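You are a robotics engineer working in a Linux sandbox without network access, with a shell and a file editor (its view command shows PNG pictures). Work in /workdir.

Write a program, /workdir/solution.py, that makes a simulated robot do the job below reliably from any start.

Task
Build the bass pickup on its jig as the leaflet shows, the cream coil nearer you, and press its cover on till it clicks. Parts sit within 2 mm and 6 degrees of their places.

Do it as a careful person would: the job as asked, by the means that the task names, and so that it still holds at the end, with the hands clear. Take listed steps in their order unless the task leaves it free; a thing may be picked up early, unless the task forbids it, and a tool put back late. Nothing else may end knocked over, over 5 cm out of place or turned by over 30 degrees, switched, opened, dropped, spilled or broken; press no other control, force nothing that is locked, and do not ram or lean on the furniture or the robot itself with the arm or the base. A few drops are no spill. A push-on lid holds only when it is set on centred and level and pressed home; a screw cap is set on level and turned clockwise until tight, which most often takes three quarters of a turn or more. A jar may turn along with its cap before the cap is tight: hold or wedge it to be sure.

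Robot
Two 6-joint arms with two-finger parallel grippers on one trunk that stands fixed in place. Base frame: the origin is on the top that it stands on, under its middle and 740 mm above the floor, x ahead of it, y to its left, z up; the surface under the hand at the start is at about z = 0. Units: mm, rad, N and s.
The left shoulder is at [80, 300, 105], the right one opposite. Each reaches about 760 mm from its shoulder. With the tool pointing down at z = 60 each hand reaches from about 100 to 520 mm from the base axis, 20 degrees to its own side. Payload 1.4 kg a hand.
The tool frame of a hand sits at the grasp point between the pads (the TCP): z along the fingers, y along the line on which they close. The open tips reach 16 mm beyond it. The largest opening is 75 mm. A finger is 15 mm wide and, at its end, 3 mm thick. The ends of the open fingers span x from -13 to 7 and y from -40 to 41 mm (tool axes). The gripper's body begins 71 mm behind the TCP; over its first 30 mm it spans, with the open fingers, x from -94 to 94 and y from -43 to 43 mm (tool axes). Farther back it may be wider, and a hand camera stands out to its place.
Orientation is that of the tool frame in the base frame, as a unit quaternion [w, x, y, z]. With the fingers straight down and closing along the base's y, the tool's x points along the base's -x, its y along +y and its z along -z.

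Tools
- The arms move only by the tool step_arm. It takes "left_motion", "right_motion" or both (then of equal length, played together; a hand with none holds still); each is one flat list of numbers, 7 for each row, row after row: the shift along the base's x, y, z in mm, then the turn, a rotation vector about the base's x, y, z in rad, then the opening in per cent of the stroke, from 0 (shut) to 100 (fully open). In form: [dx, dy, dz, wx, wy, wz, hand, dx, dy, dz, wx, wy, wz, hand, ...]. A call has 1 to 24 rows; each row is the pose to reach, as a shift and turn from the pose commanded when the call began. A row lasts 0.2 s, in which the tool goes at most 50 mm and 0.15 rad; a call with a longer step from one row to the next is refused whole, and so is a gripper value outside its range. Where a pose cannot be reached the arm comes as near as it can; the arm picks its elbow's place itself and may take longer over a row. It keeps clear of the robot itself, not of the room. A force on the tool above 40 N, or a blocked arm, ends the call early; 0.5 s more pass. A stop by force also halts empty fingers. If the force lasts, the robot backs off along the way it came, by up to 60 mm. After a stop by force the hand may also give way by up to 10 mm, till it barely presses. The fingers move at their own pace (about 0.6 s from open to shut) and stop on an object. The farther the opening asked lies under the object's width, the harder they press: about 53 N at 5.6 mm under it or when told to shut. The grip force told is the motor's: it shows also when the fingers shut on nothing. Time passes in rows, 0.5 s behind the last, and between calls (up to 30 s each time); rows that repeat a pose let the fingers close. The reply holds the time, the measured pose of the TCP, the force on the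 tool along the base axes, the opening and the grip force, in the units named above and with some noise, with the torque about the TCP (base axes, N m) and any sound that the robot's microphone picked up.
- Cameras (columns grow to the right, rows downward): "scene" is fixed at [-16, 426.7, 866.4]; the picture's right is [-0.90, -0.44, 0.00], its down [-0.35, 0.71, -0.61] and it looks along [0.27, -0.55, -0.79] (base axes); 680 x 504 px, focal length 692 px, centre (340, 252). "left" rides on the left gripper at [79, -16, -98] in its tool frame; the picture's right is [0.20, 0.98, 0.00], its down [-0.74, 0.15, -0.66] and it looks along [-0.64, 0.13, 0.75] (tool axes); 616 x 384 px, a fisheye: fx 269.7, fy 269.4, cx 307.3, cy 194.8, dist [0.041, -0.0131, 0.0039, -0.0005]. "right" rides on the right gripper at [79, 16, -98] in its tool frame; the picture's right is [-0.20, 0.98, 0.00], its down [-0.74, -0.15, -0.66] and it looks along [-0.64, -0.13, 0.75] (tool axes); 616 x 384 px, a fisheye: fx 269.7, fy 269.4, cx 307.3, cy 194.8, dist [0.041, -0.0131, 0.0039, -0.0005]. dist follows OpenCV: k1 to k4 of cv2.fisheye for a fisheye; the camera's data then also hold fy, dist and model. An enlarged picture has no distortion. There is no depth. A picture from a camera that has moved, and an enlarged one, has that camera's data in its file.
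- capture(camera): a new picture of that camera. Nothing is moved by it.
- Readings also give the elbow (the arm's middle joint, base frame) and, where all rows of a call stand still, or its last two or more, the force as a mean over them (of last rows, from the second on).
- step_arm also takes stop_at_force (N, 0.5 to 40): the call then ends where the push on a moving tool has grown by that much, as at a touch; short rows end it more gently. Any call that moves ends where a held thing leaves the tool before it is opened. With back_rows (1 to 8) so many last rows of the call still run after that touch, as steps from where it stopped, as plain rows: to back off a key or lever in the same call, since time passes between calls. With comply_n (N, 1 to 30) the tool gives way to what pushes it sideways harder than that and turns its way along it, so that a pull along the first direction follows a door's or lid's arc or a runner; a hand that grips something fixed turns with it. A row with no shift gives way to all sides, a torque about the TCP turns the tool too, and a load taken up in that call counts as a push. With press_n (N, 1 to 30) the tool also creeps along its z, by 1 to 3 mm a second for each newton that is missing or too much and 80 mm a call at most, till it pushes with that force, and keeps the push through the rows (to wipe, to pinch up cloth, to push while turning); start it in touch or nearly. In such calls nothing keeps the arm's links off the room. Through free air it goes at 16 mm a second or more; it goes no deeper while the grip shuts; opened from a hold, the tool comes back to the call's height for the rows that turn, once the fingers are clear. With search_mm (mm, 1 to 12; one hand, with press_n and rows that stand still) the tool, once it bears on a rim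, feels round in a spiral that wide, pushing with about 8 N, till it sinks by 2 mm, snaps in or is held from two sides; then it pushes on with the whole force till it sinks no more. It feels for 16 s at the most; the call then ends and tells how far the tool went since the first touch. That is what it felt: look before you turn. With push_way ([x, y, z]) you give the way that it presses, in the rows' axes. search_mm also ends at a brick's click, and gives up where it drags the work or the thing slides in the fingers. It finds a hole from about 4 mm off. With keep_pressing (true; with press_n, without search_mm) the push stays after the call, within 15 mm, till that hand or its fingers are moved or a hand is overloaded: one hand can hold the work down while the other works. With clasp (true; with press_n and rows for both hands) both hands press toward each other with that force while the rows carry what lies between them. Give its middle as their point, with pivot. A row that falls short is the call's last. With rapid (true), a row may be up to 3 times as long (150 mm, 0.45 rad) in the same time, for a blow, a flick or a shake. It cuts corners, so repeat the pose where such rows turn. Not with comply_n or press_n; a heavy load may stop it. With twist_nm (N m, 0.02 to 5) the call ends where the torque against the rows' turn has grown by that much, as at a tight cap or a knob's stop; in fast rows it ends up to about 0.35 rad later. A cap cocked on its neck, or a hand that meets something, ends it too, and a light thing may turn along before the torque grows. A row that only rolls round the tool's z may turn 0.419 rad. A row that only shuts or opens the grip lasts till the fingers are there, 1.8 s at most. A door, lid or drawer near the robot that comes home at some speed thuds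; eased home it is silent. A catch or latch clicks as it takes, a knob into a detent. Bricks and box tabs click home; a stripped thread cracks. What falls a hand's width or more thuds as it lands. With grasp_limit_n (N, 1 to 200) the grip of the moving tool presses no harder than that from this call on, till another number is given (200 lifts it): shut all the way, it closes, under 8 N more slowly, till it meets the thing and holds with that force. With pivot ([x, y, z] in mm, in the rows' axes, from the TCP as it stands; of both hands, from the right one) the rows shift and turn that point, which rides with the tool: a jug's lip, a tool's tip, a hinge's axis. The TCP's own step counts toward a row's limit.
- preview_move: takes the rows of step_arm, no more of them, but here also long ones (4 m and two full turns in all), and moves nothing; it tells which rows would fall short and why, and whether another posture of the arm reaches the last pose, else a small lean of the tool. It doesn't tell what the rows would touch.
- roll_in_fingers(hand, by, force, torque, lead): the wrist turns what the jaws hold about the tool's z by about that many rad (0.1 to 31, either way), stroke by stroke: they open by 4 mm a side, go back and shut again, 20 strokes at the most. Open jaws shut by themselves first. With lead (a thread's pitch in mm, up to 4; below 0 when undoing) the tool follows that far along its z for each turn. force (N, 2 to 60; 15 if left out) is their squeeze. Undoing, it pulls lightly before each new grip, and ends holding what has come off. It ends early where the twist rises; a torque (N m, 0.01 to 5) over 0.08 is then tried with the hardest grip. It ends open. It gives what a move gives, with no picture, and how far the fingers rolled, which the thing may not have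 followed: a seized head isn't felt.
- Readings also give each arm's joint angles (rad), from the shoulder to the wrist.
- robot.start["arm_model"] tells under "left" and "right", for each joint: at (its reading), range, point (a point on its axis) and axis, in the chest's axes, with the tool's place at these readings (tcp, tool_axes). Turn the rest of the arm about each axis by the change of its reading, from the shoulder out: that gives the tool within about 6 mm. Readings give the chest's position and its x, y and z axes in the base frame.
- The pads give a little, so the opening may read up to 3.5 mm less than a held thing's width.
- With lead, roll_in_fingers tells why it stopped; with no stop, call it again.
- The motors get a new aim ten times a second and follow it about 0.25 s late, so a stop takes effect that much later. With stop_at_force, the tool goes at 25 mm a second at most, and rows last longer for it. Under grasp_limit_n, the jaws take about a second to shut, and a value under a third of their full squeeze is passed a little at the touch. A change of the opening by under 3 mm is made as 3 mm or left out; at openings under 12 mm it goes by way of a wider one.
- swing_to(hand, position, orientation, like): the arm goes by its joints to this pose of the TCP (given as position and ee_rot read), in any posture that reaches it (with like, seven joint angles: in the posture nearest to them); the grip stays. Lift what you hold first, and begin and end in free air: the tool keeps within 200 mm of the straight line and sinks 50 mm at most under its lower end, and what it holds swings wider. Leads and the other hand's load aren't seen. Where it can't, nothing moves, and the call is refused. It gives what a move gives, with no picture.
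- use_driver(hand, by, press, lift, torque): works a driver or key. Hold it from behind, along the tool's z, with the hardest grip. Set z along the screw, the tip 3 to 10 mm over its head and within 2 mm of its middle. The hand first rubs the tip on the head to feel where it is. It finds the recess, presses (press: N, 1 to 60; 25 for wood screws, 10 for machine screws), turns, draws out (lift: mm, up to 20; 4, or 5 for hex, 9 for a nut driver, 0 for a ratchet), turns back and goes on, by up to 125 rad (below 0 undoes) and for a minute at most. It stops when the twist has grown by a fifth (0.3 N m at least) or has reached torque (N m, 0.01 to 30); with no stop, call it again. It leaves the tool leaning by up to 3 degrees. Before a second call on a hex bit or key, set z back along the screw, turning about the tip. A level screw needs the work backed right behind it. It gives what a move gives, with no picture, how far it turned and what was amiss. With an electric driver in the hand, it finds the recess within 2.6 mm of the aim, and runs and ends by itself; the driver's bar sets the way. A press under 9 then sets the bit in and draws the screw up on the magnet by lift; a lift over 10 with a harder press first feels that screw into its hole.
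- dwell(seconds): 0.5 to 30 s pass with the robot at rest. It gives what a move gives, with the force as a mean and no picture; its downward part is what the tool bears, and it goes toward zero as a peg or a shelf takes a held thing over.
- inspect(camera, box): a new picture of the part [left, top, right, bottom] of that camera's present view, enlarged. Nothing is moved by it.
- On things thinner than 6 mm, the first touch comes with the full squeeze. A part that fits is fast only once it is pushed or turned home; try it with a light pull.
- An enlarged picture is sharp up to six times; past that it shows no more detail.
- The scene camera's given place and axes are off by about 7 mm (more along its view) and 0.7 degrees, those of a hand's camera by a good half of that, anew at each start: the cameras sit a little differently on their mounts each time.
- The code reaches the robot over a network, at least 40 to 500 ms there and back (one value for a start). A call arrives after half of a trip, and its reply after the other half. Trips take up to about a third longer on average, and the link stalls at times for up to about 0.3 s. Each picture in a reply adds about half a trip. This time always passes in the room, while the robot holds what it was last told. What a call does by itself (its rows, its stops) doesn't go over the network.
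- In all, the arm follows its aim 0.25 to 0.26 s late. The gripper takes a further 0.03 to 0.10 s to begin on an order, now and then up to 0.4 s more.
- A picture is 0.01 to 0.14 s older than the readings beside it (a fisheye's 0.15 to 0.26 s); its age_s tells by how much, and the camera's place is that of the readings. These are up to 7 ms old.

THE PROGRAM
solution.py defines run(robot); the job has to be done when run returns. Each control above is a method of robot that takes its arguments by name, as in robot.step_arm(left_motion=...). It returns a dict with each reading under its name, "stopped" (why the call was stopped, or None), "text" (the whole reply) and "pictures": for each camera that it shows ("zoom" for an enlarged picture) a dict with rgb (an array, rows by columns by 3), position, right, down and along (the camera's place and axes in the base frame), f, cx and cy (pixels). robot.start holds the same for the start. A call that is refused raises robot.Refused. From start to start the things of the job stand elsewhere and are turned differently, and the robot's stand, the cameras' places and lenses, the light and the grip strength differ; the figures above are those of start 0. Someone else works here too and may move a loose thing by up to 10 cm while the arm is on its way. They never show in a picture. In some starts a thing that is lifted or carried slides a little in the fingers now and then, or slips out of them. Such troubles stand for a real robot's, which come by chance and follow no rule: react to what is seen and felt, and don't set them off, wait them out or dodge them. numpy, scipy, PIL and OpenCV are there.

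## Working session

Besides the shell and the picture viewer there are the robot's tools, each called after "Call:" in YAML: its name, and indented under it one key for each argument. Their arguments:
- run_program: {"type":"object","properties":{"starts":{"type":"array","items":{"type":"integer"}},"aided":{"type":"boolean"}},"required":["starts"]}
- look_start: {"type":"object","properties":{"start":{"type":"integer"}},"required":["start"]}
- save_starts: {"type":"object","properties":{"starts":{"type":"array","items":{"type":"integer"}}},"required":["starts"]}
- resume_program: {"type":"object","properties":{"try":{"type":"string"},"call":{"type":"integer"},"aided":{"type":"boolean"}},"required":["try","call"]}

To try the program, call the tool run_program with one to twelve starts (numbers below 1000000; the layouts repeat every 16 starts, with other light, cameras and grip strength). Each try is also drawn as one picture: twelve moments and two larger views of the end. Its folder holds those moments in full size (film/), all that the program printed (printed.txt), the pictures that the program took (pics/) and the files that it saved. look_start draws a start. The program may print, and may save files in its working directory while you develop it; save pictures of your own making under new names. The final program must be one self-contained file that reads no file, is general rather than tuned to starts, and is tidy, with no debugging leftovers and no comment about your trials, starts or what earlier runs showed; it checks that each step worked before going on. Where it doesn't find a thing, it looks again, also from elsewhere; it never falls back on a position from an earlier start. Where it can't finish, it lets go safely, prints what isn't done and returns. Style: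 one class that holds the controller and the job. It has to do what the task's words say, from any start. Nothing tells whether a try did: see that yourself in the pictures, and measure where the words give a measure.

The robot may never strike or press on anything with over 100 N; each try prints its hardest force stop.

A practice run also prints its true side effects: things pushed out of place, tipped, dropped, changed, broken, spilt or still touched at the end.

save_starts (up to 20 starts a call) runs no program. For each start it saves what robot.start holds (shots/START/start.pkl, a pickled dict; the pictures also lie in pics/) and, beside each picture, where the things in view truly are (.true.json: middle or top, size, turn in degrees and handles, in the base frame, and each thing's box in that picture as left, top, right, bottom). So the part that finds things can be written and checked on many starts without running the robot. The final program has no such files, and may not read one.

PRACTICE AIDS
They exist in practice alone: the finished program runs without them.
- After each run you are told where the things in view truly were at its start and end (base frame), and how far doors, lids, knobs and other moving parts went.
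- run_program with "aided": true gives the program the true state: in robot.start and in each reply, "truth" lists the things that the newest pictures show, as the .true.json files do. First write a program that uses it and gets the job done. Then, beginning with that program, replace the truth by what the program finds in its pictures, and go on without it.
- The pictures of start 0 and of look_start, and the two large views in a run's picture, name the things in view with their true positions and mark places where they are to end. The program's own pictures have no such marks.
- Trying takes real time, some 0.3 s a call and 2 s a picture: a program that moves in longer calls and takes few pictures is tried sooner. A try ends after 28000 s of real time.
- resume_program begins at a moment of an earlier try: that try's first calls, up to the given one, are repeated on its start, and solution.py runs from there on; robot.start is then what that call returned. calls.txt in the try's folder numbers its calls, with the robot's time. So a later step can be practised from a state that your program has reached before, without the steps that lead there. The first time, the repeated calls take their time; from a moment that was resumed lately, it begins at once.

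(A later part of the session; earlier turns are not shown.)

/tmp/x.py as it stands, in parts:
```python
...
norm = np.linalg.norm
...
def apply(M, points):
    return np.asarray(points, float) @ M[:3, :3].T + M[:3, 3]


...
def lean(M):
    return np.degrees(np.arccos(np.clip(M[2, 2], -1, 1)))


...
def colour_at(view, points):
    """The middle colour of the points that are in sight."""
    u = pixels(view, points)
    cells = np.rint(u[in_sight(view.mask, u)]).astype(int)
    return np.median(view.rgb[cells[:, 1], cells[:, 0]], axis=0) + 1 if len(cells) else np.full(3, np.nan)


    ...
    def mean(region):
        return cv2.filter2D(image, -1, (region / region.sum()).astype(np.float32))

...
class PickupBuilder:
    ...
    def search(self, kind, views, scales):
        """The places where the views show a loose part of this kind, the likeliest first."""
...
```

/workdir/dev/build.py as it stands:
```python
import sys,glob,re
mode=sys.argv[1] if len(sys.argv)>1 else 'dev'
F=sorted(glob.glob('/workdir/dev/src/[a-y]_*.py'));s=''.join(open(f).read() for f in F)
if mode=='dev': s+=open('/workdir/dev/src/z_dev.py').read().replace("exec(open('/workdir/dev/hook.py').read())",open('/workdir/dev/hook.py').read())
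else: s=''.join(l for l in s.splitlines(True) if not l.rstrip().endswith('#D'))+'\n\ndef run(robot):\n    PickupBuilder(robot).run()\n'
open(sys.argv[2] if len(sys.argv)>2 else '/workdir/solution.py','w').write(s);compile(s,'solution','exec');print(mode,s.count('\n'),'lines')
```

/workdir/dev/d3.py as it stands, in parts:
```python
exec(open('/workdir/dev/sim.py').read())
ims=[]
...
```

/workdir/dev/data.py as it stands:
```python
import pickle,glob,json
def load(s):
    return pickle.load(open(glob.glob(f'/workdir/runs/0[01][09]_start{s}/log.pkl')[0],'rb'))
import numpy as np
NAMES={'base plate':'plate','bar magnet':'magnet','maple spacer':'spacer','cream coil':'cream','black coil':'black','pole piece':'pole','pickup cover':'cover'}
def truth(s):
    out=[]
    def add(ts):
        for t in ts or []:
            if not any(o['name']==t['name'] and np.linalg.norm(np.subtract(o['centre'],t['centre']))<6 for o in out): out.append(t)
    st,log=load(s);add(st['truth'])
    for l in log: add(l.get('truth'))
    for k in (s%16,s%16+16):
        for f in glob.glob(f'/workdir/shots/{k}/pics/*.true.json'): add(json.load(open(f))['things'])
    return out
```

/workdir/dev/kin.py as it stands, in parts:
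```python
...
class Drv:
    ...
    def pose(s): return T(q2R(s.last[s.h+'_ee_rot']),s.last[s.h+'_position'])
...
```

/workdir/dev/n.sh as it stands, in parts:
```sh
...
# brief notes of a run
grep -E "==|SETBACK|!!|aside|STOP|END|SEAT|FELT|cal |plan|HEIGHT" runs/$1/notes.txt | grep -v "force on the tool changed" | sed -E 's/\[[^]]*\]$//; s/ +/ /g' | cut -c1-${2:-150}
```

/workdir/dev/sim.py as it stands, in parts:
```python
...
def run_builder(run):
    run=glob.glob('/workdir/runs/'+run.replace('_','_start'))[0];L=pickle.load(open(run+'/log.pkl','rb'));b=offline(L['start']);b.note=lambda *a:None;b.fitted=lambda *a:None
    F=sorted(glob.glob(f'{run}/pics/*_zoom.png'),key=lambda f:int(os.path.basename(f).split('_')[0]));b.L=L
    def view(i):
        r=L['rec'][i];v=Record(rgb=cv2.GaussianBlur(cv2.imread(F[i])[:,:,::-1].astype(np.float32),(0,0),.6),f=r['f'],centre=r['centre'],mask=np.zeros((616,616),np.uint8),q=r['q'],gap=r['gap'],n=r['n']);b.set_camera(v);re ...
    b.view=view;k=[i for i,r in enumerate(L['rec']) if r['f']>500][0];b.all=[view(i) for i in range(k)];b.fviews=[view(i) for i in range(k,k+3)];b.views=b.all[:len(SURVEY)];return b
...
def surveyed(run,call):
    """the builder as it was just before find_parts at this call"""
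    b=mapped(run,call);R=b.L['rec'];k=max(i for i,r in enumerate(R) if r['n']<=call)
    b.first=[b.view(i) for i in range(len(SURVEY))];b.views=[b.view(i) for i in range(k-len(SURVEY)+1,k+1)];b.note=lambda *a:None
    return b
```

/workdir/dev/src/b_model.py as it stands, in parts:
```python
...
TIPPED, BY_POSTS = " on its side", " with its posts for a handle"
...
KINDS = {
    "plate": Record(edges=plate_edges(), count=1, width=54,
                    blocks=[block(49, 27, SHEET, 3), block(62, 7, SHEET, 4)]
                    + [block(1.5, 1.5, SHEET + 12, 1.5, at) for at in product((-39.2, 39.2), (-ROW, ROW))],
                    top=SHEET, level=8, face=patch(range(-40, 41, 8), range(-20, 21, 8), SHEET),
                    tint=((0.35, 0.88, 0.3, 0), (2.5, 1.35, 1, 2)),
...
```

```bash
cd /workdir; cat > dev/d4.py <<'EOF'
exec(open('/workdir/dev/sim.py').read())
import time,warnings;warnings.simplefilter('ignore')
for a in sys.argv[1:]:
    run,call,kind=a.split(':');call=int(call)
    b=surveyed(run,call);t=time.time()
    b.things=[x for x in b.things if x.built or not x.kind.startswith(kind)]
    print(a,[l.strip() for l in open(glob.glob('/workdir/runs/'+run.replace('_','_start'))[0]+'/notes.txt') if l.startswith('%d TRUE'%call)][:2])
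    for k in (kind,kind+TIPPED):
        if k not in KINDS: continue
        for p in b.search(k,b.views,(0.96,1,1.05,1.1,1.16))[:4]:
            face=apply(p.pose,KINDS[k].face)
            now,before=(np.nanmedian([colour_at(v,face) for v in V],axis=0) for V in (b.views,b.first))
            print('   ',k[-12:],p.pose[:3,3].round(),'lean %.0f rating %.2f novel %.2f'%(lean(p.pose),p.rating,norm(np.log(now/before))),(now/b.wood).mean().round(2),((now/b.wood)[1:]/(now/b.wood)[:2]))
    print('    t',round(time.time()-t))
EOF
(python3 dev/d4.py 037_45:257:spacer "037_33:394:cream coil" "037_33:419:cream coil" 037_33:113:magnet > /tmp/o1 2>&1 &  python3 dev/d4.py 037_45:288:spacer 037_42:123:magnet "037_40:389:cream coil" "037_40:322:black coil" 037_38:88:plate > /tmp/o2 2>&1; wait); cat /tmp/o1 /tmp/o2
```

```text
037_45:257:spacer ['257 TRUE spacer [ 411. -127.   11.] [ 8. 13.] -93.00', '257 TRUE spacer [ 389. -129.   11.] [ 8. 13.] -110.00']
    spacer [ 395. -138.   17.] lean 10 rating 0.51 novel 0.19 0.74 [1.48 1.27]
    spacer [ 380. -121.   26.] lean 21 rating 0.51 novel 0.22 0.78 [1.49 1.27]
    spacer [558.   9.  28.] lean 11 rating 0.41 novel 0.03 1.02 [1.15 1.2 ]
    spacer [ 364. -145.   27.] lean 12 rating 0.39 novel 0.18 0.72 [1.37 1.15]
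     on its side [ 405. -131.   11.] lean 11 rating 0.60 novel 1.23 1.31 [1.28 1.09]
     on its side [558.   9.  28.] lean 18 rating 0.51 novel 0.08 1.02 [1.16 1.19]
     on its side [ 396. -137.   15.] lean 4 rating 0.46 novel 0.12 0.73 [1.38 1.26]
     on its side [ 402. -125.   19.] lean 15 rating 0.46 novel 0.72 0.98 [1.26 1.18]
    t 21
037_33:394:cream coil ['394 TRUE cream coil [339. -46.  11.] [ 0. 22.] -79.00']
    cream coil [ 552. -251.   -9.] lean 6 rating 0.09 novel 0.06 1.22 [1.25 1.32]
    cream coil [ 552. -269.   -9.] lean 10 rating 0.09 novel 0.25 1.28 [1.24 1.34]
    cream coil [ 507. -286.   22.] lean 4 rating 0.07 novel 0.09 0.77 [1.01 1.01]
     on its side [336. -46.  -2.] lean 3 rating 0.73 novel 0.49 0.81 [0.73 0.82]
     on its side [355. 123.  -8.] lean 4 rating 0.34 novel 0.04 1.12 [1.1  1.02]
     on its side [341. -41.  -7.] lean 3 rating 0.33 novel 0.61 0.94 [0.98 1.08]
     on its side [372. 122.  -7.] lean 3 rating 0.30 novel 0.01 1.11 [1.1  1.03]
    t 19
037_33:419:cream coil ['419 TRUE cream coil [339. -46.  11.] [ 0. 22.] -79.00']
     on its side [337. -50.  -2.] lean 9 rating 0.67 novel 0.34 0.83 [0.93 1.07]
     on its side [347. -43.  -9.] lean 24 rating 0.35 novel 0.13 0.7 [1.45 1.28]
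     on its side [395. 186. -10.] lean 29 rating 0.34 novel 0.51 0.43 [1.35 1.52]
     on its side [347. -54. -11.] lean 9 rating 0.22 novel 0.38 0.69 [0.88 1.25]
    t 22
037_33:113:magnet ['113 TRUE magnet [ 340. -104.    3.] [0. 6.] -91.00']
    magnet [ 335. -104.    4.] lean 2 rating 0.69 novel 0.68 0.56 [1.28 1.49]
    magnet [ 539. -100.   51.] lean 13 rating 0.32 novel 0.18 0.84 [1.2  1.29]
    magnet [ 541. -132.   42.] lean 3 rating 0.31 novel 0.09 0.76 [1.2  1.15]
    magnet [ 216. -135.    6.] lean 9 rating 0.28 novel 0.12 0.49 [1.05 1.26]
     on its side [ 321. -113.    3.] lean 4 rating 0.34 novel 0.62 0.52 [1.05 1.27]
     on its side [321. -96.   4.] lean 4 rating 0.30 novel 0.58 0.52 [1.13 1.26]
     on its side [382. 126.   4.] lean 10 rating 0.28 novel 0.04 0.76 [1.69 1.45]
     on its side [328. 313.  13.] lean 12 rating 0.27 novel 0.17 0.58 [1.57 1.66]
    t 20
037_45:288:spacer ['288 TRUE spacer [ 411. -127.   11.] [ 8. 13.] -93.00', '288 TRUE spacer [ 389. -129.   11.] [ 8. 13.] -110.00']
    spacer [ 380. -127.   21.] lean 23 rating 0.50 novel 0.72 0.99 [1.28 1.13]
    spacer [ 396. -137.   16.] lean 16 rating 0.50 novel 0.20 0.74 [1.48 1.28]
    spacer [555.  10.  30.] lean 12 rating 0.49 novel 0.10 0.96 [1.14 1.18]
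    spacer [ 365. -144.   26.] lean 12 rating 0.41 novel 0.16 0.75 [1.48 1.27]
     on its side [ 405. -131.   11.] lean 11 rating 0.62 novel 1.17 1.25 [1.21 1.07]
     on its side [ 387. -140.   24.] lean 7 rating 0.49 novel 0.20 0.74 [1.48 1.28]
     on its side [ 382. -132.   18.] lean 11 rating 0.48 novel 0.08 0.69 [1.41 1.23]
     on its side [ 379. -126.   21.] lean 4 rating 0.43 novel 0.78 1.04 [1.25 1.08]
    t 19
037_42:123:magnet ['123 TRUE magnet [ 295. -129.   23.] [18. 28.] -111.00']
    magnet [ 293. -128.   18.] lean 5 rating 0.71 novel 1.18 0.53 [1.26 1.49]
    magnet [524. -88.  53.] lean 4 rating 0.36 novel 0.34 0.97 [1.22 1.34]
    magnet [534. -63.  52.] lean 11 rating 0.35 novel 0.23 0.59 [0.99 1.21]
    magnet [538. -99.  41.] lean 7 rating 0.29 novel 0.18 0.62 [1.13 1.03]
     on its side [519. -87.  52.] lean 17 rating 0.39 novel 0.58 0.5 [1.02 1.06]
     on its side [ 144. -404.    3.] lean 20 rating 0.38 novel 0.05 0.24 [1.22 1.32]
     on its side [ 449. -399.   -4.] lean 9 rating 0.26 novel 0.08 0.74 [1.08 1.05]
     on its side [541. -70.  42.] lean 24 rating 0.26 novel 0.17 0.71 [1.09 0.94]
    t 15
037_40:389:cream coil ['389 TRUE cream coil [289. -28.   7.] [ 0. 13.] -24.00']
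    cream coil [304. -35.   1.] lean 1 rating 0.75 novel 1.42 1.67 [1.23 1.23]
    cream coil [321. -43.   2.] lean 2 rating 0.17 novel 1.33 1.6 [1.21 1.22]
    cream coil [287. -27.   1.] lean 2 rating 0.16 novel 1.42 1.67 [1.23 1.23]
     on its side [352. 121. -11.] lean 6 rating 0.32 novel 0.09 1.13 [1.12 1.17]
     on its side [366. 117.  -7.] lean 1 rating 0.28 novel 0.06 1.17 [1.13 1.04]
     on its side [336. 123. -10.] lean 1 rating 0.26 novel 0.07 1.19 [1.09 1.04]
     on its side [372. 107. -11.] lean 3 rating 0.19 novel 0.04 0.92 [1.1  1.13]
    t 18
037_40:322:black coil []
    black coil [ 216. -118.    1.] lean 1 rating 0.69 novel 0.60 0.49 [1.27 1.46]
    black coil [ 221. -100.    1.] lean 1 rating 0.18 novel 0.49 0.46 [1.28 1.47]
    black coil [ 211. -137.    2.] lean 2 rating 0.15 novel 0.39 0.57 [1.15 1.28]
     on its side [352. 120. -10.] lean 5 rating 0.29 novel 0.02 1.16 [1.11 1.01]
     on its side [383. 176. -10.] lean 34 rating 0.29 novel 0.26 0.65 [1.47 1.62]
     on its side [338. 120.  -8.] lean 2 rating 0.28 novel 0.03 1.19 [1.09 1.03]
     on its side [366. 116.  -8.] lean 6 rating 0.28 novel 0.04 1.17 [1.09 1.03]
    t 20
037_38:88:plate ['88 TRUE plate [ 332. -101.   17.] [ 0. 34.] -90.00']
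    plate [337. -99.  11.] lean 22 rating 0.34 novel 0.48 0.58 [0.99 0.75]
    t 9
```

```bash
cd /workdir; ls dev dev/src; wc -l dev/src/*; diff -rq dev/src dev/src_v21
```

```text
dev:
__pycache__
bord.py
build.py
bundle.py
cal1.pkl
cal1.py
cal17.pkl
cal2.py
cal3.py
cal4.pkl
d1.py
d2.py
d3.py
d4.py
data.py
e1.py
ed.py
f1.py
f2.pkl
f2.py
fr.py
fr2.py
fr3.py
fr4.py
fr5.py
hook.py
hook_drop.py
hook_plain.py
hook_truth.py
kin.py
laya.pkl
layb.pkl
m1.py
m2.pkl
m2.py
m3.py
maps.pkl
mastdata.pkl
n.sh
off.py
parts.py
plot.py
pr.py
pr2.py
pr3.py
pr4.py
pr5.py
pr6.py
pr7.py
pr8.py
pr9.py
s1.py
s2.py
s3.py
s4.py
servo.py
show.py
sim.py
src
src_v15
src_v16
src_v17
src_v18
src_v19
src_v20
src_v21
survey_script.py
t1.py
t10.py
t11.py
t15.py
t2.pkl
t2.py
t3.py
t4.pkl
t4.py
t5.py
t6.pkl
t6.py
t7.py
t8.py
t9.py
tb.py
tf.py
th.py
tp.py
truth.pkl
tt.py
vis.py

dev/src:
a_head.py
b_model.py
c_vision.py
d_arm.py
e_see.py
f_find.py
g_job.py
h_hand.py
z_dev.py
  104 dev/src/a_head.py
  311 dev/src/b_model.py
  220 dev/src/c_vision.py
  299 dev/src/d_arm.py
  155 dev/src/e_see.py
  199 dev/src/f_find.py
  122 dev/src/g_job.py
  399 dev/src/h_hand.py
   73 dev/src/z_dev.py
 1882 total
Files dev/src/b_model.py and dev/src_v21/b_model.py differ
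Files dev/src/d_arm.py and dev/src_v21/d_arm.py differ
Files dev/src/g_job.py and dev/src_v21/g_job.py differ
```

```bash
cd /workdir; cat dev/src/a_head.py dev/src/b_model.py
```

```text
"""Builds the bass pickup on its jig with the right arm, guided by the hand camera.

Lengths are in mm and poses are 4 x 4 matrices. A part's frame lies in the middle of its
underside with x along it. The hand frame has the tool's axes and lies at the fingers' end.
"""
from functools import lru_cache
from itertools import product
from types import SimpleNamespace as Record

import cv2
import numpy as np
from scipy import fft
from scipy.optimize import least_squares
from scipy.spatial.transform import Rotation

cv2.setNumThreads(1)
norm = np.linalg.norm


# ---------------------------------------------------------------------------- geometry

def expm(vector):
    return cv2.Rodrigues(np.asarray(vector, float))[0]


def logm(R):
    sine = np.array([R[2, 1] - R[1, 2], R[0, 2] - R[2, 0], R[1, 0] - R[0, 1]]) / 2
    angle = np.arctan2(norm(sine), (np.trace(R) - 1) / 2)
    if angle > 3.1:
        return cv2.Rodrigues(np.ascontiguousarray(R))[0].ravel()
    return sine / np.sinc(angle / np.pi)


def frame(R=np.eye(3), p=(0, 0, 0)):
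    M = np.eye(4)
    M[:3, :3], M[:3, 3] = R, p
    return M


def shift(x=0.0, y=0.0, z=0.0):
    return frame(p=(x, y, z))


def turn(yaw=0.0, pitch=0.0, roll=0.0):
    """A rotation about z, the new y and the new x, in degrees."""
    a = np.radians([yaw, pitch, roll])
    return frame(expm([0, 0, a[0]]) @ expm([0, a[1], 0]) @ expm([a[2], 0, 0]))


def inv(M):
    return frame(M[:3, :3].T, -M[:3, :3].T @ M[:3, 3])


def apply(M, points):
    return np.asarray(points, float) @ M[:3, :3].T + M[:3, 3]


def nudge(M, d):
    """M moved by a shift and a rotation vector in its own axes."""
    return M @ frame(expm(d[3:]), d[:3])


def offset(A, B):
    """The nudge that takes A to B."""
    D = inv(A) @ B
    return np.r_[D[:3, 3], logm(D[:3, :3])]


def squared(axes):
    """The rotation nearest to three rounded axes."""
    U, _, V = np.linalg.svd(np.array(axes, float).T)
    return U @ V


def heading(M):
    return np.degrees(np.arctan2(M[1, 0], M[0, 0]))


def lean(M):
    return np.degrees(np.arccos(np.clip(M[2, 2], -1, 1)))


def lies(M):
    return lean(M) > 45


def steepness(hand):
    """A cost for a hand that does not point straight down."""
    return ((180 - lean(hand)) / 16) ** 2


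def same_place(A, B, slack=1):
    return norm(offset(A, B) * [1, 1, 1, 40, 40, 40]) < 6 * slack


def spread(xy, z, tilt, yaw):
    """Standard deviations of a pose from mm and degrees."""
    return np.r_[xy, xy, z, np.radians([tilt, tilt, yaw])]


def corners(x, y, low, high):
    return np.array(list(product((-x, x), (-y, y), (low, high))), float)


# ------------------------------------------------------------------------- edge models
# A row holds a point, the edge's direction, the normal of the wall at it, and its kind:
# a TOP edge shows from everywhere above, a FOOT edge only where its wall faces the camera.

TOP, FOOT = 0, 1
POLE_PLACES = (-28.5, -9.5, 9.5, 28.5)
ROW = 11.5
SHEET = 2.1
JIG = 18


def outline(points, normals, z, kind):
    zero = np.zeros(len(points))
    return np.c_[points, zero + z, -normals[:, 1], normals[:, 0], zero, normals, zero, zero + kind]


def ring(x, y, radius, z, count, kind=TOP):
    a = (np.arange(count) + 0.5) * 2 * np.pi / count
    normals = np.c_[np.cos(a), np.sin(a)]
    return outline(normals * radius + [x, y], normals, z, kind)


def line(a, b, z, count, kind=TOP):
    along = np.subtract(b, a)
    points = a + np.outer((np.arange(count) + 0.5) / count, along)
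    return outline(points, np.tile([along[1], -along[0]], (count, 1)) / norm(along), z, kind)


def rounded(x, y, radius, z, counts, kind=TOP):
    """A rectangle with round corners; counts are for a long side, a short side and a corner."""
    arcs = ring(0, 0, radius, z, 4 * counts[2], kind) if counts[2] else np.zeros((0, 10))
    arcs[:, :2] += np.sign(arcs[:, :2]) * [x - radius, y - radius]
    rows = [arcs]
    for s in (1, -1):
        rows.append(line((s * (radius - x), -s * y), (s * (x - radius), -s * y), z, counts[0], kind))
        if counts[1]:
            rows.append(line((s * x, s * (radius - y)), (s * x, s * (y - radius)), z, counts[1], kind))
    return np.vstack(rows)


def strut(a, b, count):
    """An edge of any direction."""
    along = np.subtract(b, a)
    points = a + np.outer(np.linspace(0.1, 0.9, count), along)
    return np.c_[points, np.tile(along / norm(along), (count, 1)), np.zeros((count, 4))]


def carried(M, edges):
    R = M[:3, :3].T
    return np.c_[apply(M, edges[:, :3]), edges[:, 3:6] @ R, edges[:, 6:9] @ R, edges[:, 9]]


def jig_edges():
    screws = [ring(x, y, 3.97, JIG + 0.9, 16) for x in (-66, 66) for y in (-36, 36)]
    return np.vstack([rounded(74.75, 44.75, 4, JIG, (36, 22, 0))] + screws)


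def plate_edges():
    rows = [rounded(49, 27.1, 3, SHEET, (30, 0, 2)), rounded(62, 7, 4, SHEET, (1, 0, 3))[:12]]
    for s in (1, -1):
        for a, b, count in (((49, -24), (49, -7.5), 6), ((49, 7.5), (49, 24), 6), ((49.5, -7), (58, -7), 4),
                            ((58, 7), (49.5, 7), 4), ((62, -3), (62, 3), 3)):
            rows.append(line(s * np.array(a), s * np.array(b), SHEET, count))
    top = np.vstack(rows)
    foot = top.copy()
    foot[:, 2], foot[:, 9] = 0, FOOT
    return np.vstack([top, foot, ring(-56, 0, 2.4, SHEET, 14), ring(56, 0, 2.4, SHEET, 14)])


def coil_edges():
    rims = [rounded(44.15, 11.05, 11.05, z, (24, 0, 6), kind) for z, kind in ((13, TOP), (11.5, FOOT), (0, FOOT))]
    return np.vstack(rims + [ring(x, 0, 4.95, 13, 20) for x in POLE_PLACES]
                     + [ring(x, 0, 1.7, 13, 12) for x in (-39.15, 39.15)])


def cover_edges():
    rims = [rounded(48, 26, 4, z, (30, 16, 3), kind) for z, kind in ((22, TOP), (0, FOOT))]
    return np.vstack(rims + [ring(x, y, 5.62, 22, 16) for x in POLE_PLACES for y in (-ROW, ROW)])


def bar_edges(half_width, top):
    return np.vstack([rounded(34, half_width, 0.6, z, (20, 10, 0), kind) for z, kind in ((top, TOP), (0, FOOT))])


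def tipped_coil_edges():
    """A coil that stands on the rims of its flanges."""
    outer, inner = (rounded(44.15, 11.05, 11.05, z, (20, 0, 3)) for z in (6.5, 5))
    face = np.vstack([outer[outer[:, 7] < 0]] + [ring(x, 0, 4.95, 6.5, 8) for x in POLE_PLACES])
    face[:, 9] = FOOT
    flange = np.vstack([outer[outer[:, 7] > 0], inner[inner[:, 7] > 0], face])
    flange[:, 6:9] = (0, 0, 1)
    half = np.vstack([carried(shift(z=11) @ turn(0, 0, 90), flange), line((43, -5), (43, 5), 14, 8)])
    return np.vstack([half, carried(turn(180), half)])


def pole_edges(eye):
    """A pole as it shows from this point of its own frame. Its mirroring shaft counts for little."""
    bearing = np.arctan2(eye[1], eye[0])
    half = np.arccos(min(4.75 / max(norm(eye[:2]), 1e-6), 1))
    sides = [4.75 * np.array([np.cos(a), np.sin(a)]) for a in (bearing - half, bearing + half)]
    faint, clear = [strut(np.r_[side, 0], np.r_[side, 24], 12) for side in sides], []
    for face, rim, in_view in ((24, 23.05, eye[2] > 24), (0, 0.95, eye[2] < 0)):
        near = ring(0, 0, 4.75, rim, 24)
        (clear if in_view else faint).append(near[near[:, 6:8] @ eye[:2] > 0])
        if in_view:
            clear.append(ring(0, 0, 3.85, face, 24))
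    faint = np.vstack(faint)
    faint[:, 6:9], faint[:, 9] = eye / norm(eye), FOOT
    return np.vstack([faint] + clear)


def finger_edges(gap):
    """The fingers' edges that the hand camera sees, in the hand frame."""
    inner, outer, knee, root, rear, heel, back = np.array([
        (5.43, -0.03, -1.96), (5.67, 2.77, -0.84), (5.93, 7.65, -29.06), (6.3, 26.72, -75.12),
        (-5.18, 0.08, -1.64), (-17.75, 0.09, -15.49), (-34.17, 1.2, -33.59)])
    fingers = []
    for side, least_gap in ((-1, 10), (1, 70)):
        rows = [strut(outer, knee, 16), strut(knee, knee + 0.75 * (root - knee), 14),
                strut(0.8 * inner + 0.2 * outer, 0.2 * inner + 0.8 * outer, 2)]
        if gap > least_gap:
            rows += [strut(inner, rear, 6), strut(rear, heel, 8), strut(heel, back, 12)]
        rows = np.vstack(rows)
        rows[:, 1] += gap / 2
        rows[:, [1, 4]] *= side
        fingers.append(rows)
    return np.vstack(fingers)


# ------------------------------------------------------------------------------ solids
# A block is an upright box with rounded sides: its middle, its half sizes and the radius.

def block(x, y, top, radius=0.0, at=(0, 0)):
    return [*at, top / 2, x, y, top / 2, radius]


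BARS = ("magnet", "spacer")


def new_thing(kind, pose):
    return Record(kind=kind, pose=pose, built=False, rating=0, misses=0, grasp=None)


def pole_middle(pose):
    return apply(pose, (0, 0, 12))


def span(part, grasp):
    """How wide a part is between fingers that hold it in this way."""
    kind, axis = KINDS[part.kind], np.abs(grasp[1, :3]).argmax()
    return kind.width if axis == 1 else 2 * kind.blocks[0][3 + axis]


def distances(thing, points):
    """How far each point lies outside a thing; negative inside."""
    blocks = np.array(KINDS[thing.kind].blocks)
    over = np.abs(apply(inv(thing.pose), points)[..., None, :] - blocks[:, :3]) - blocks[:, 3:6]
    flat = over[..., :2] + blocks[:, 6:]
    flat = norm(np.maximum(flat, 0), axis=-1) + np.minimum(flat.max(-1), 0) - blocks[:, 6]
    return np.maximum(flat, over[..., 2]).min(-1)


def hidden_by(thing, eye, points):
    """Which points a thing hides from the eye, or nearly so."""
    rays = (eye - points) / norm(eye - points, axis=1, keepdims=True)
    samples = points[:, None] + rays[:, None] * np.arange(2, 80, 2.5)[:, None]
    return (distances(thing, samples + [0, 0, 0.6]) < 0.6).any(1)


# The height, the span in x and the thickness of a finger, from its end upward.
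FINGER = np.array([(0, -5.5, 5.8, 2.8), (-29, -30, 6, 7.7), (-56, -60, 6.3, 19), (-70, -97, 7, 27), (-82, -97, 8, 28)])


def hand_bodies(gap):
    """Convex pieces of the hand that may show in its camera."""
    bodies = [np.array(list(product((-92, 9), (-45, 45), (-75, -100))), float)]
    for side in (-1, 1):
        cuts = [[(x, side * (gap / 2 + y), z) for x in (rear, front) for y in (0, thick)]
                for z, rear, front, thick in FINGER]
        bodies += [np.array(a + b) for a, b in zip(cuts, cuts[1:])]
    return bodies


@lru_cache
def hand_cloud(gap):
    """Points on the fingers, the gripper's body, the camera and the wrist."""
    points = []
    for z in np.r_[0:-12:-3, -12:-45:-6, -45:-71:-12.5]:
        rear, front, thick = (np.interp(-z, -FINGER[:, 0], FINGER[:, k]) for k in (1, 2, 3))
        xs = np.linspace(rear, front, int((front - rear) / (4 - z / 8)) + 2)
        points += [(x, side * (gap / 2 + y), z) for x in xs for y in (0, thick) for side in (-1, 1)]
    points += product(np.linspace(-97, 8, 6), np.linspace(-44, 44, 5), (-78, -117))
    points += product((70, 86, 102), (0, 16, 32), (-101, -133))
    points += product((-80, -44, -8), (-36, 36), (-170, -230))
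    return np.array(points)


def beads(a, b, radius, count=8):
    """A capsule as a row of spheres."""
    return np.c_[np.linspace(a, b, count), np.full(count, radius)]


# What the robot keeps apart: its right shoulder and its trunk, and its hand with the fingers shut.
BODY = np.vstack([beads((68, -377, 49), (68, -223, 49), 22, 16), beads((60, -300, 96), (60, -300, 158), 56),
                  beads((0, 0, 0), (0, 0, 34), 41), beads((-4, 0, 86), (-92, 0, 257), 25, 16)])
HAND = np.vstack([beads((-2, -2, -21), (-85, 16, -91), 26), beads((-2, 2, -21), (-85, -16, -91), 26),
                  beads((-52, 0, -107), (-16, 0, -107), 53), beads((95, 19, -83), (94, 35, -113), 0)])


def crowding(hand, gap):
    """A cost for a hand that the robot may not let so near its body."""
    points = apply(hand, HAND[:, :3] + np.outer(np.repeat([1, -1, 0, 0], 8), [0, gap / 2, 0]))
    room = norm(points[:, None] - BODY[:, :3], axis=2) - HAND[:, 3:] - BODY[:, 3]
    return max(15 - room.min(), 0) ** 2 / 5


def lifted(hand, height):
    """A pose this much above another; it lies aslant, along the fingers' faces, where the robot's body overhangs."""
    ways = [slope * np.cross(hand[:3, 1], (0, 0, 1)) + (0, 0, 1) for slope in (0, -0.5, 0.5, -1, 1, -1.5, 1.5)]
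    way = min(ways, key=lambda way: 10 * norm(way) + sum(crowding(shift(*h * way) @ hand, 25) for h in (12, 24, 36)))
    return shift(*height * way) @ hand


# ------------------------------------------------------------------------------- parts
# top: the height of its upper face. level: where that face is looked for. face: points on it.
# tint: bounds of its brightness, green to red, blue to green and purple to green, against the jig's wood.
# grip: the height that the fingers' end goes down to. band: how far under and over that they may end.
# holds: where along it the fingers may take it, and at what cost. squeeze: the grip's force in N.
# lead: how far above its seat it meets what guides it. caught: under which height it is in that guide.
# drop: from how high it may be let go. proud: how high it may be felt to stand when it is home.

DARK = ((0.12, 1.1, 1.22, 0.98), (0.95, 1.5, 1.75, 2))
PALE = ((0.7, 1.05, 0.95, 0), (2, 1.35, 1.27, 2))
COPPER = ((0.3, 0.4, 0.3, 0), (2.5, 1.25, 1.25, 2))
TIPPED, BY_POSTS = " on its side", " with its posts for a handle"


def patch(xs, ys, z):
    return np.array(list(product(xs, ys, [z])), float)


def near_middle(leeway):
    return [(along, (along / leeway) ** 2) for along in range(-27, 28, 9)]


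def variant(kind, **changes):
    return Record(**{**vars(kind), **changes})


def bar(width, top, grip, count, tint):
    return Record(edges=bar_edges(width / 2, top), blocks=[block(34, width / 2, top)], count=count, width=width,
                  top=top, level=15 + top, face=patch(range(-28, 29, 4), [0], top), tint=tint, grip=grip,
                  band=(0.6, 1.1), holds=near_middle(12), squeeze=35, lead=2, caught=0.8, drop=0.4, proud=1)


def coil(grip, band, tint):
    return Record(edges=coil_edges(), blocks=[block(44.1, 11, 13, 11)], count=1, width=22,
                  top=13, level=13, face=patch(range(-36, 37, 6), (-8, 8), 13), tint=tint,
                  grip=grip, band=band, holds=near_middle(12), squeeze=35, lead=6, caught=4.9, drop=4.2, proud=1.2)


def tipped_coil():
    return Record(edges=tipped_coil_edges(), blocks=[block(44.1, 6.5, 22)], count=1, width=13,
                  top=22, level=22, face=patch(range(-30, 31, 5), (-2, 2), 21.5), tint=COPPER,
                  grip=14, band=(2, 2), holds=near_middle(12), squeeze=35)


# The rests on the parts' mat: their half length, and where they lie along it and across it.
RESTS = ((20.5, (-148, -88), 22.5), (10.5, (-142, -93), -43), (7, (-24, 24), 12.5), (7, (-24, 24), 46.5))

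KINDS = {
    "plate": Record(edges=plate_edges(), count=1, width=54,
                    blocks=[block(49, 27, SHEET, 3), block(62, 7, SHEET, 4)]
                    + [block(1.5, 1.5, SHEET + 12, 1.5, at) for at in product((-39.2, 39.2), (-ROW, ROW))],
                    top=SHEET, level=8, face=patch(range(-40, 41, 8), range(-20, 21, 8), SHEET),
                    tint=((0.35, 0.88, 0.3, 0), (2.5, 1.35, 1, 2)),
                    grip=-0.8, band=(1.7, 1), holds=near_middle(8), squeeze=45, lead=6, caught=3.8, drop=3, proud=1.2),
    "cover": Record(edges=cover_edges(), blocks=[block(48, 26, 22, 4)], count=1, width=52,
                    top=22, level=22, face=patch(range(-40, 41, 8), (-21, 0, 21), 22), tint=DARK,
                    grip=9, band=(2.5, 2.5), holds=near_middle(12), squeeze=25, lead=21, caught=8, drop=6),
    "black coil": coil(5, (1.5, 2), DARK),
    "cream coil": coil(10, (0.9, 0.8), ((0.9, 1.08, 1.02, 0), (2.3, 1.42, 1.6, 2))),
    "magnet": bar(12, 6, 1.8, 1, DARK),
    "spacer": bar(5, 6, 1.8, 2, PALE),
    "black coil" + TIPPED: tipped_coil(),
    "cream coil" + TIPPED: tipped_coil(),
    "magnet" + TIPPED: bar(6, 12, 7.2, 1, DARK),
    "spacer" + TIPPED: bar(6, 5, 1.5, 2, PALE),
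    "pole": Record(blocks=[block(4.75, 4.75, 24, 4.75)], width=9.5, top=24, face=np.linspace((0, 0, 6), (0, 0, 22), 5),
                   grip=16, band=(2, 1.6), squeeze=30, lead=19, caught=15.5, drop=13, proud=1.5),
    "jig": Record(edges=jig_edges(), face=patch(range(-70, 71, 5), (-42, -38, 38, 42), JIG),
                  blocks=[block(75, 45, JIG, 4)] + [block(2, 2, JIG + 6, 2, (x, 0)) for x in (-56, 56)]),
    "mat": Record(edges=rounded(190, 62, 2, 8, (60, 24, 0)),
                  blocks=[block(190, 62, 8), block(64, 39.5, 15, 0, (126, 6))]
                  + [block(3.3, half, 15, 0, (x, y)) for half, xs, y in RESTS for x in xs]),
    "bench": Record(blocks=[block(2000, 2000, 50)]),
    "trunk": Record(blocks=[block(66, 66, 50, 66), block(52, 52, 112, 52)]
                    + [block(38, 38, top, 38, (x, 0)) for x, top in ((-20, 150), (-50, 200), (-80, 260), (-120, 900))]),
    "shoulder": Record(blocks=[block(45, 45, 130, 30), block(36, 98, 6)]),
}
KINDS["plate" + BY_POSTS] = variant(KINDS["plate"], width=2 * ROW + 3, top=SHEET + 12, grip=6, band=(1.8, 2),
                                    holds=[(-39.2, 0), (39.2, 0)])

# The leaflet's steps: a part, what it goes on and its place there. The jig's y points away from the robot.
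STEPS = [("plate", "jig", shift(z=JIG)), ("magnet", "plate", shift(z=SHEET)),
         *[("spacer", "plate", shift(0, y, SHEET)) for y in (19.5, -19.5)],
         ("black coil", "plate", shift(0, ROW, SHEET + 6)), ("cream coil", "plate", shift(0, -ROW, SHEET + 6)),
         *[("pole", coil, shift(x, 0, -6)) for coil in ("black coil", "cream coil") for x in POLE_PLACES],
         ("cover", "plate", shift(z=SHEET))]
```

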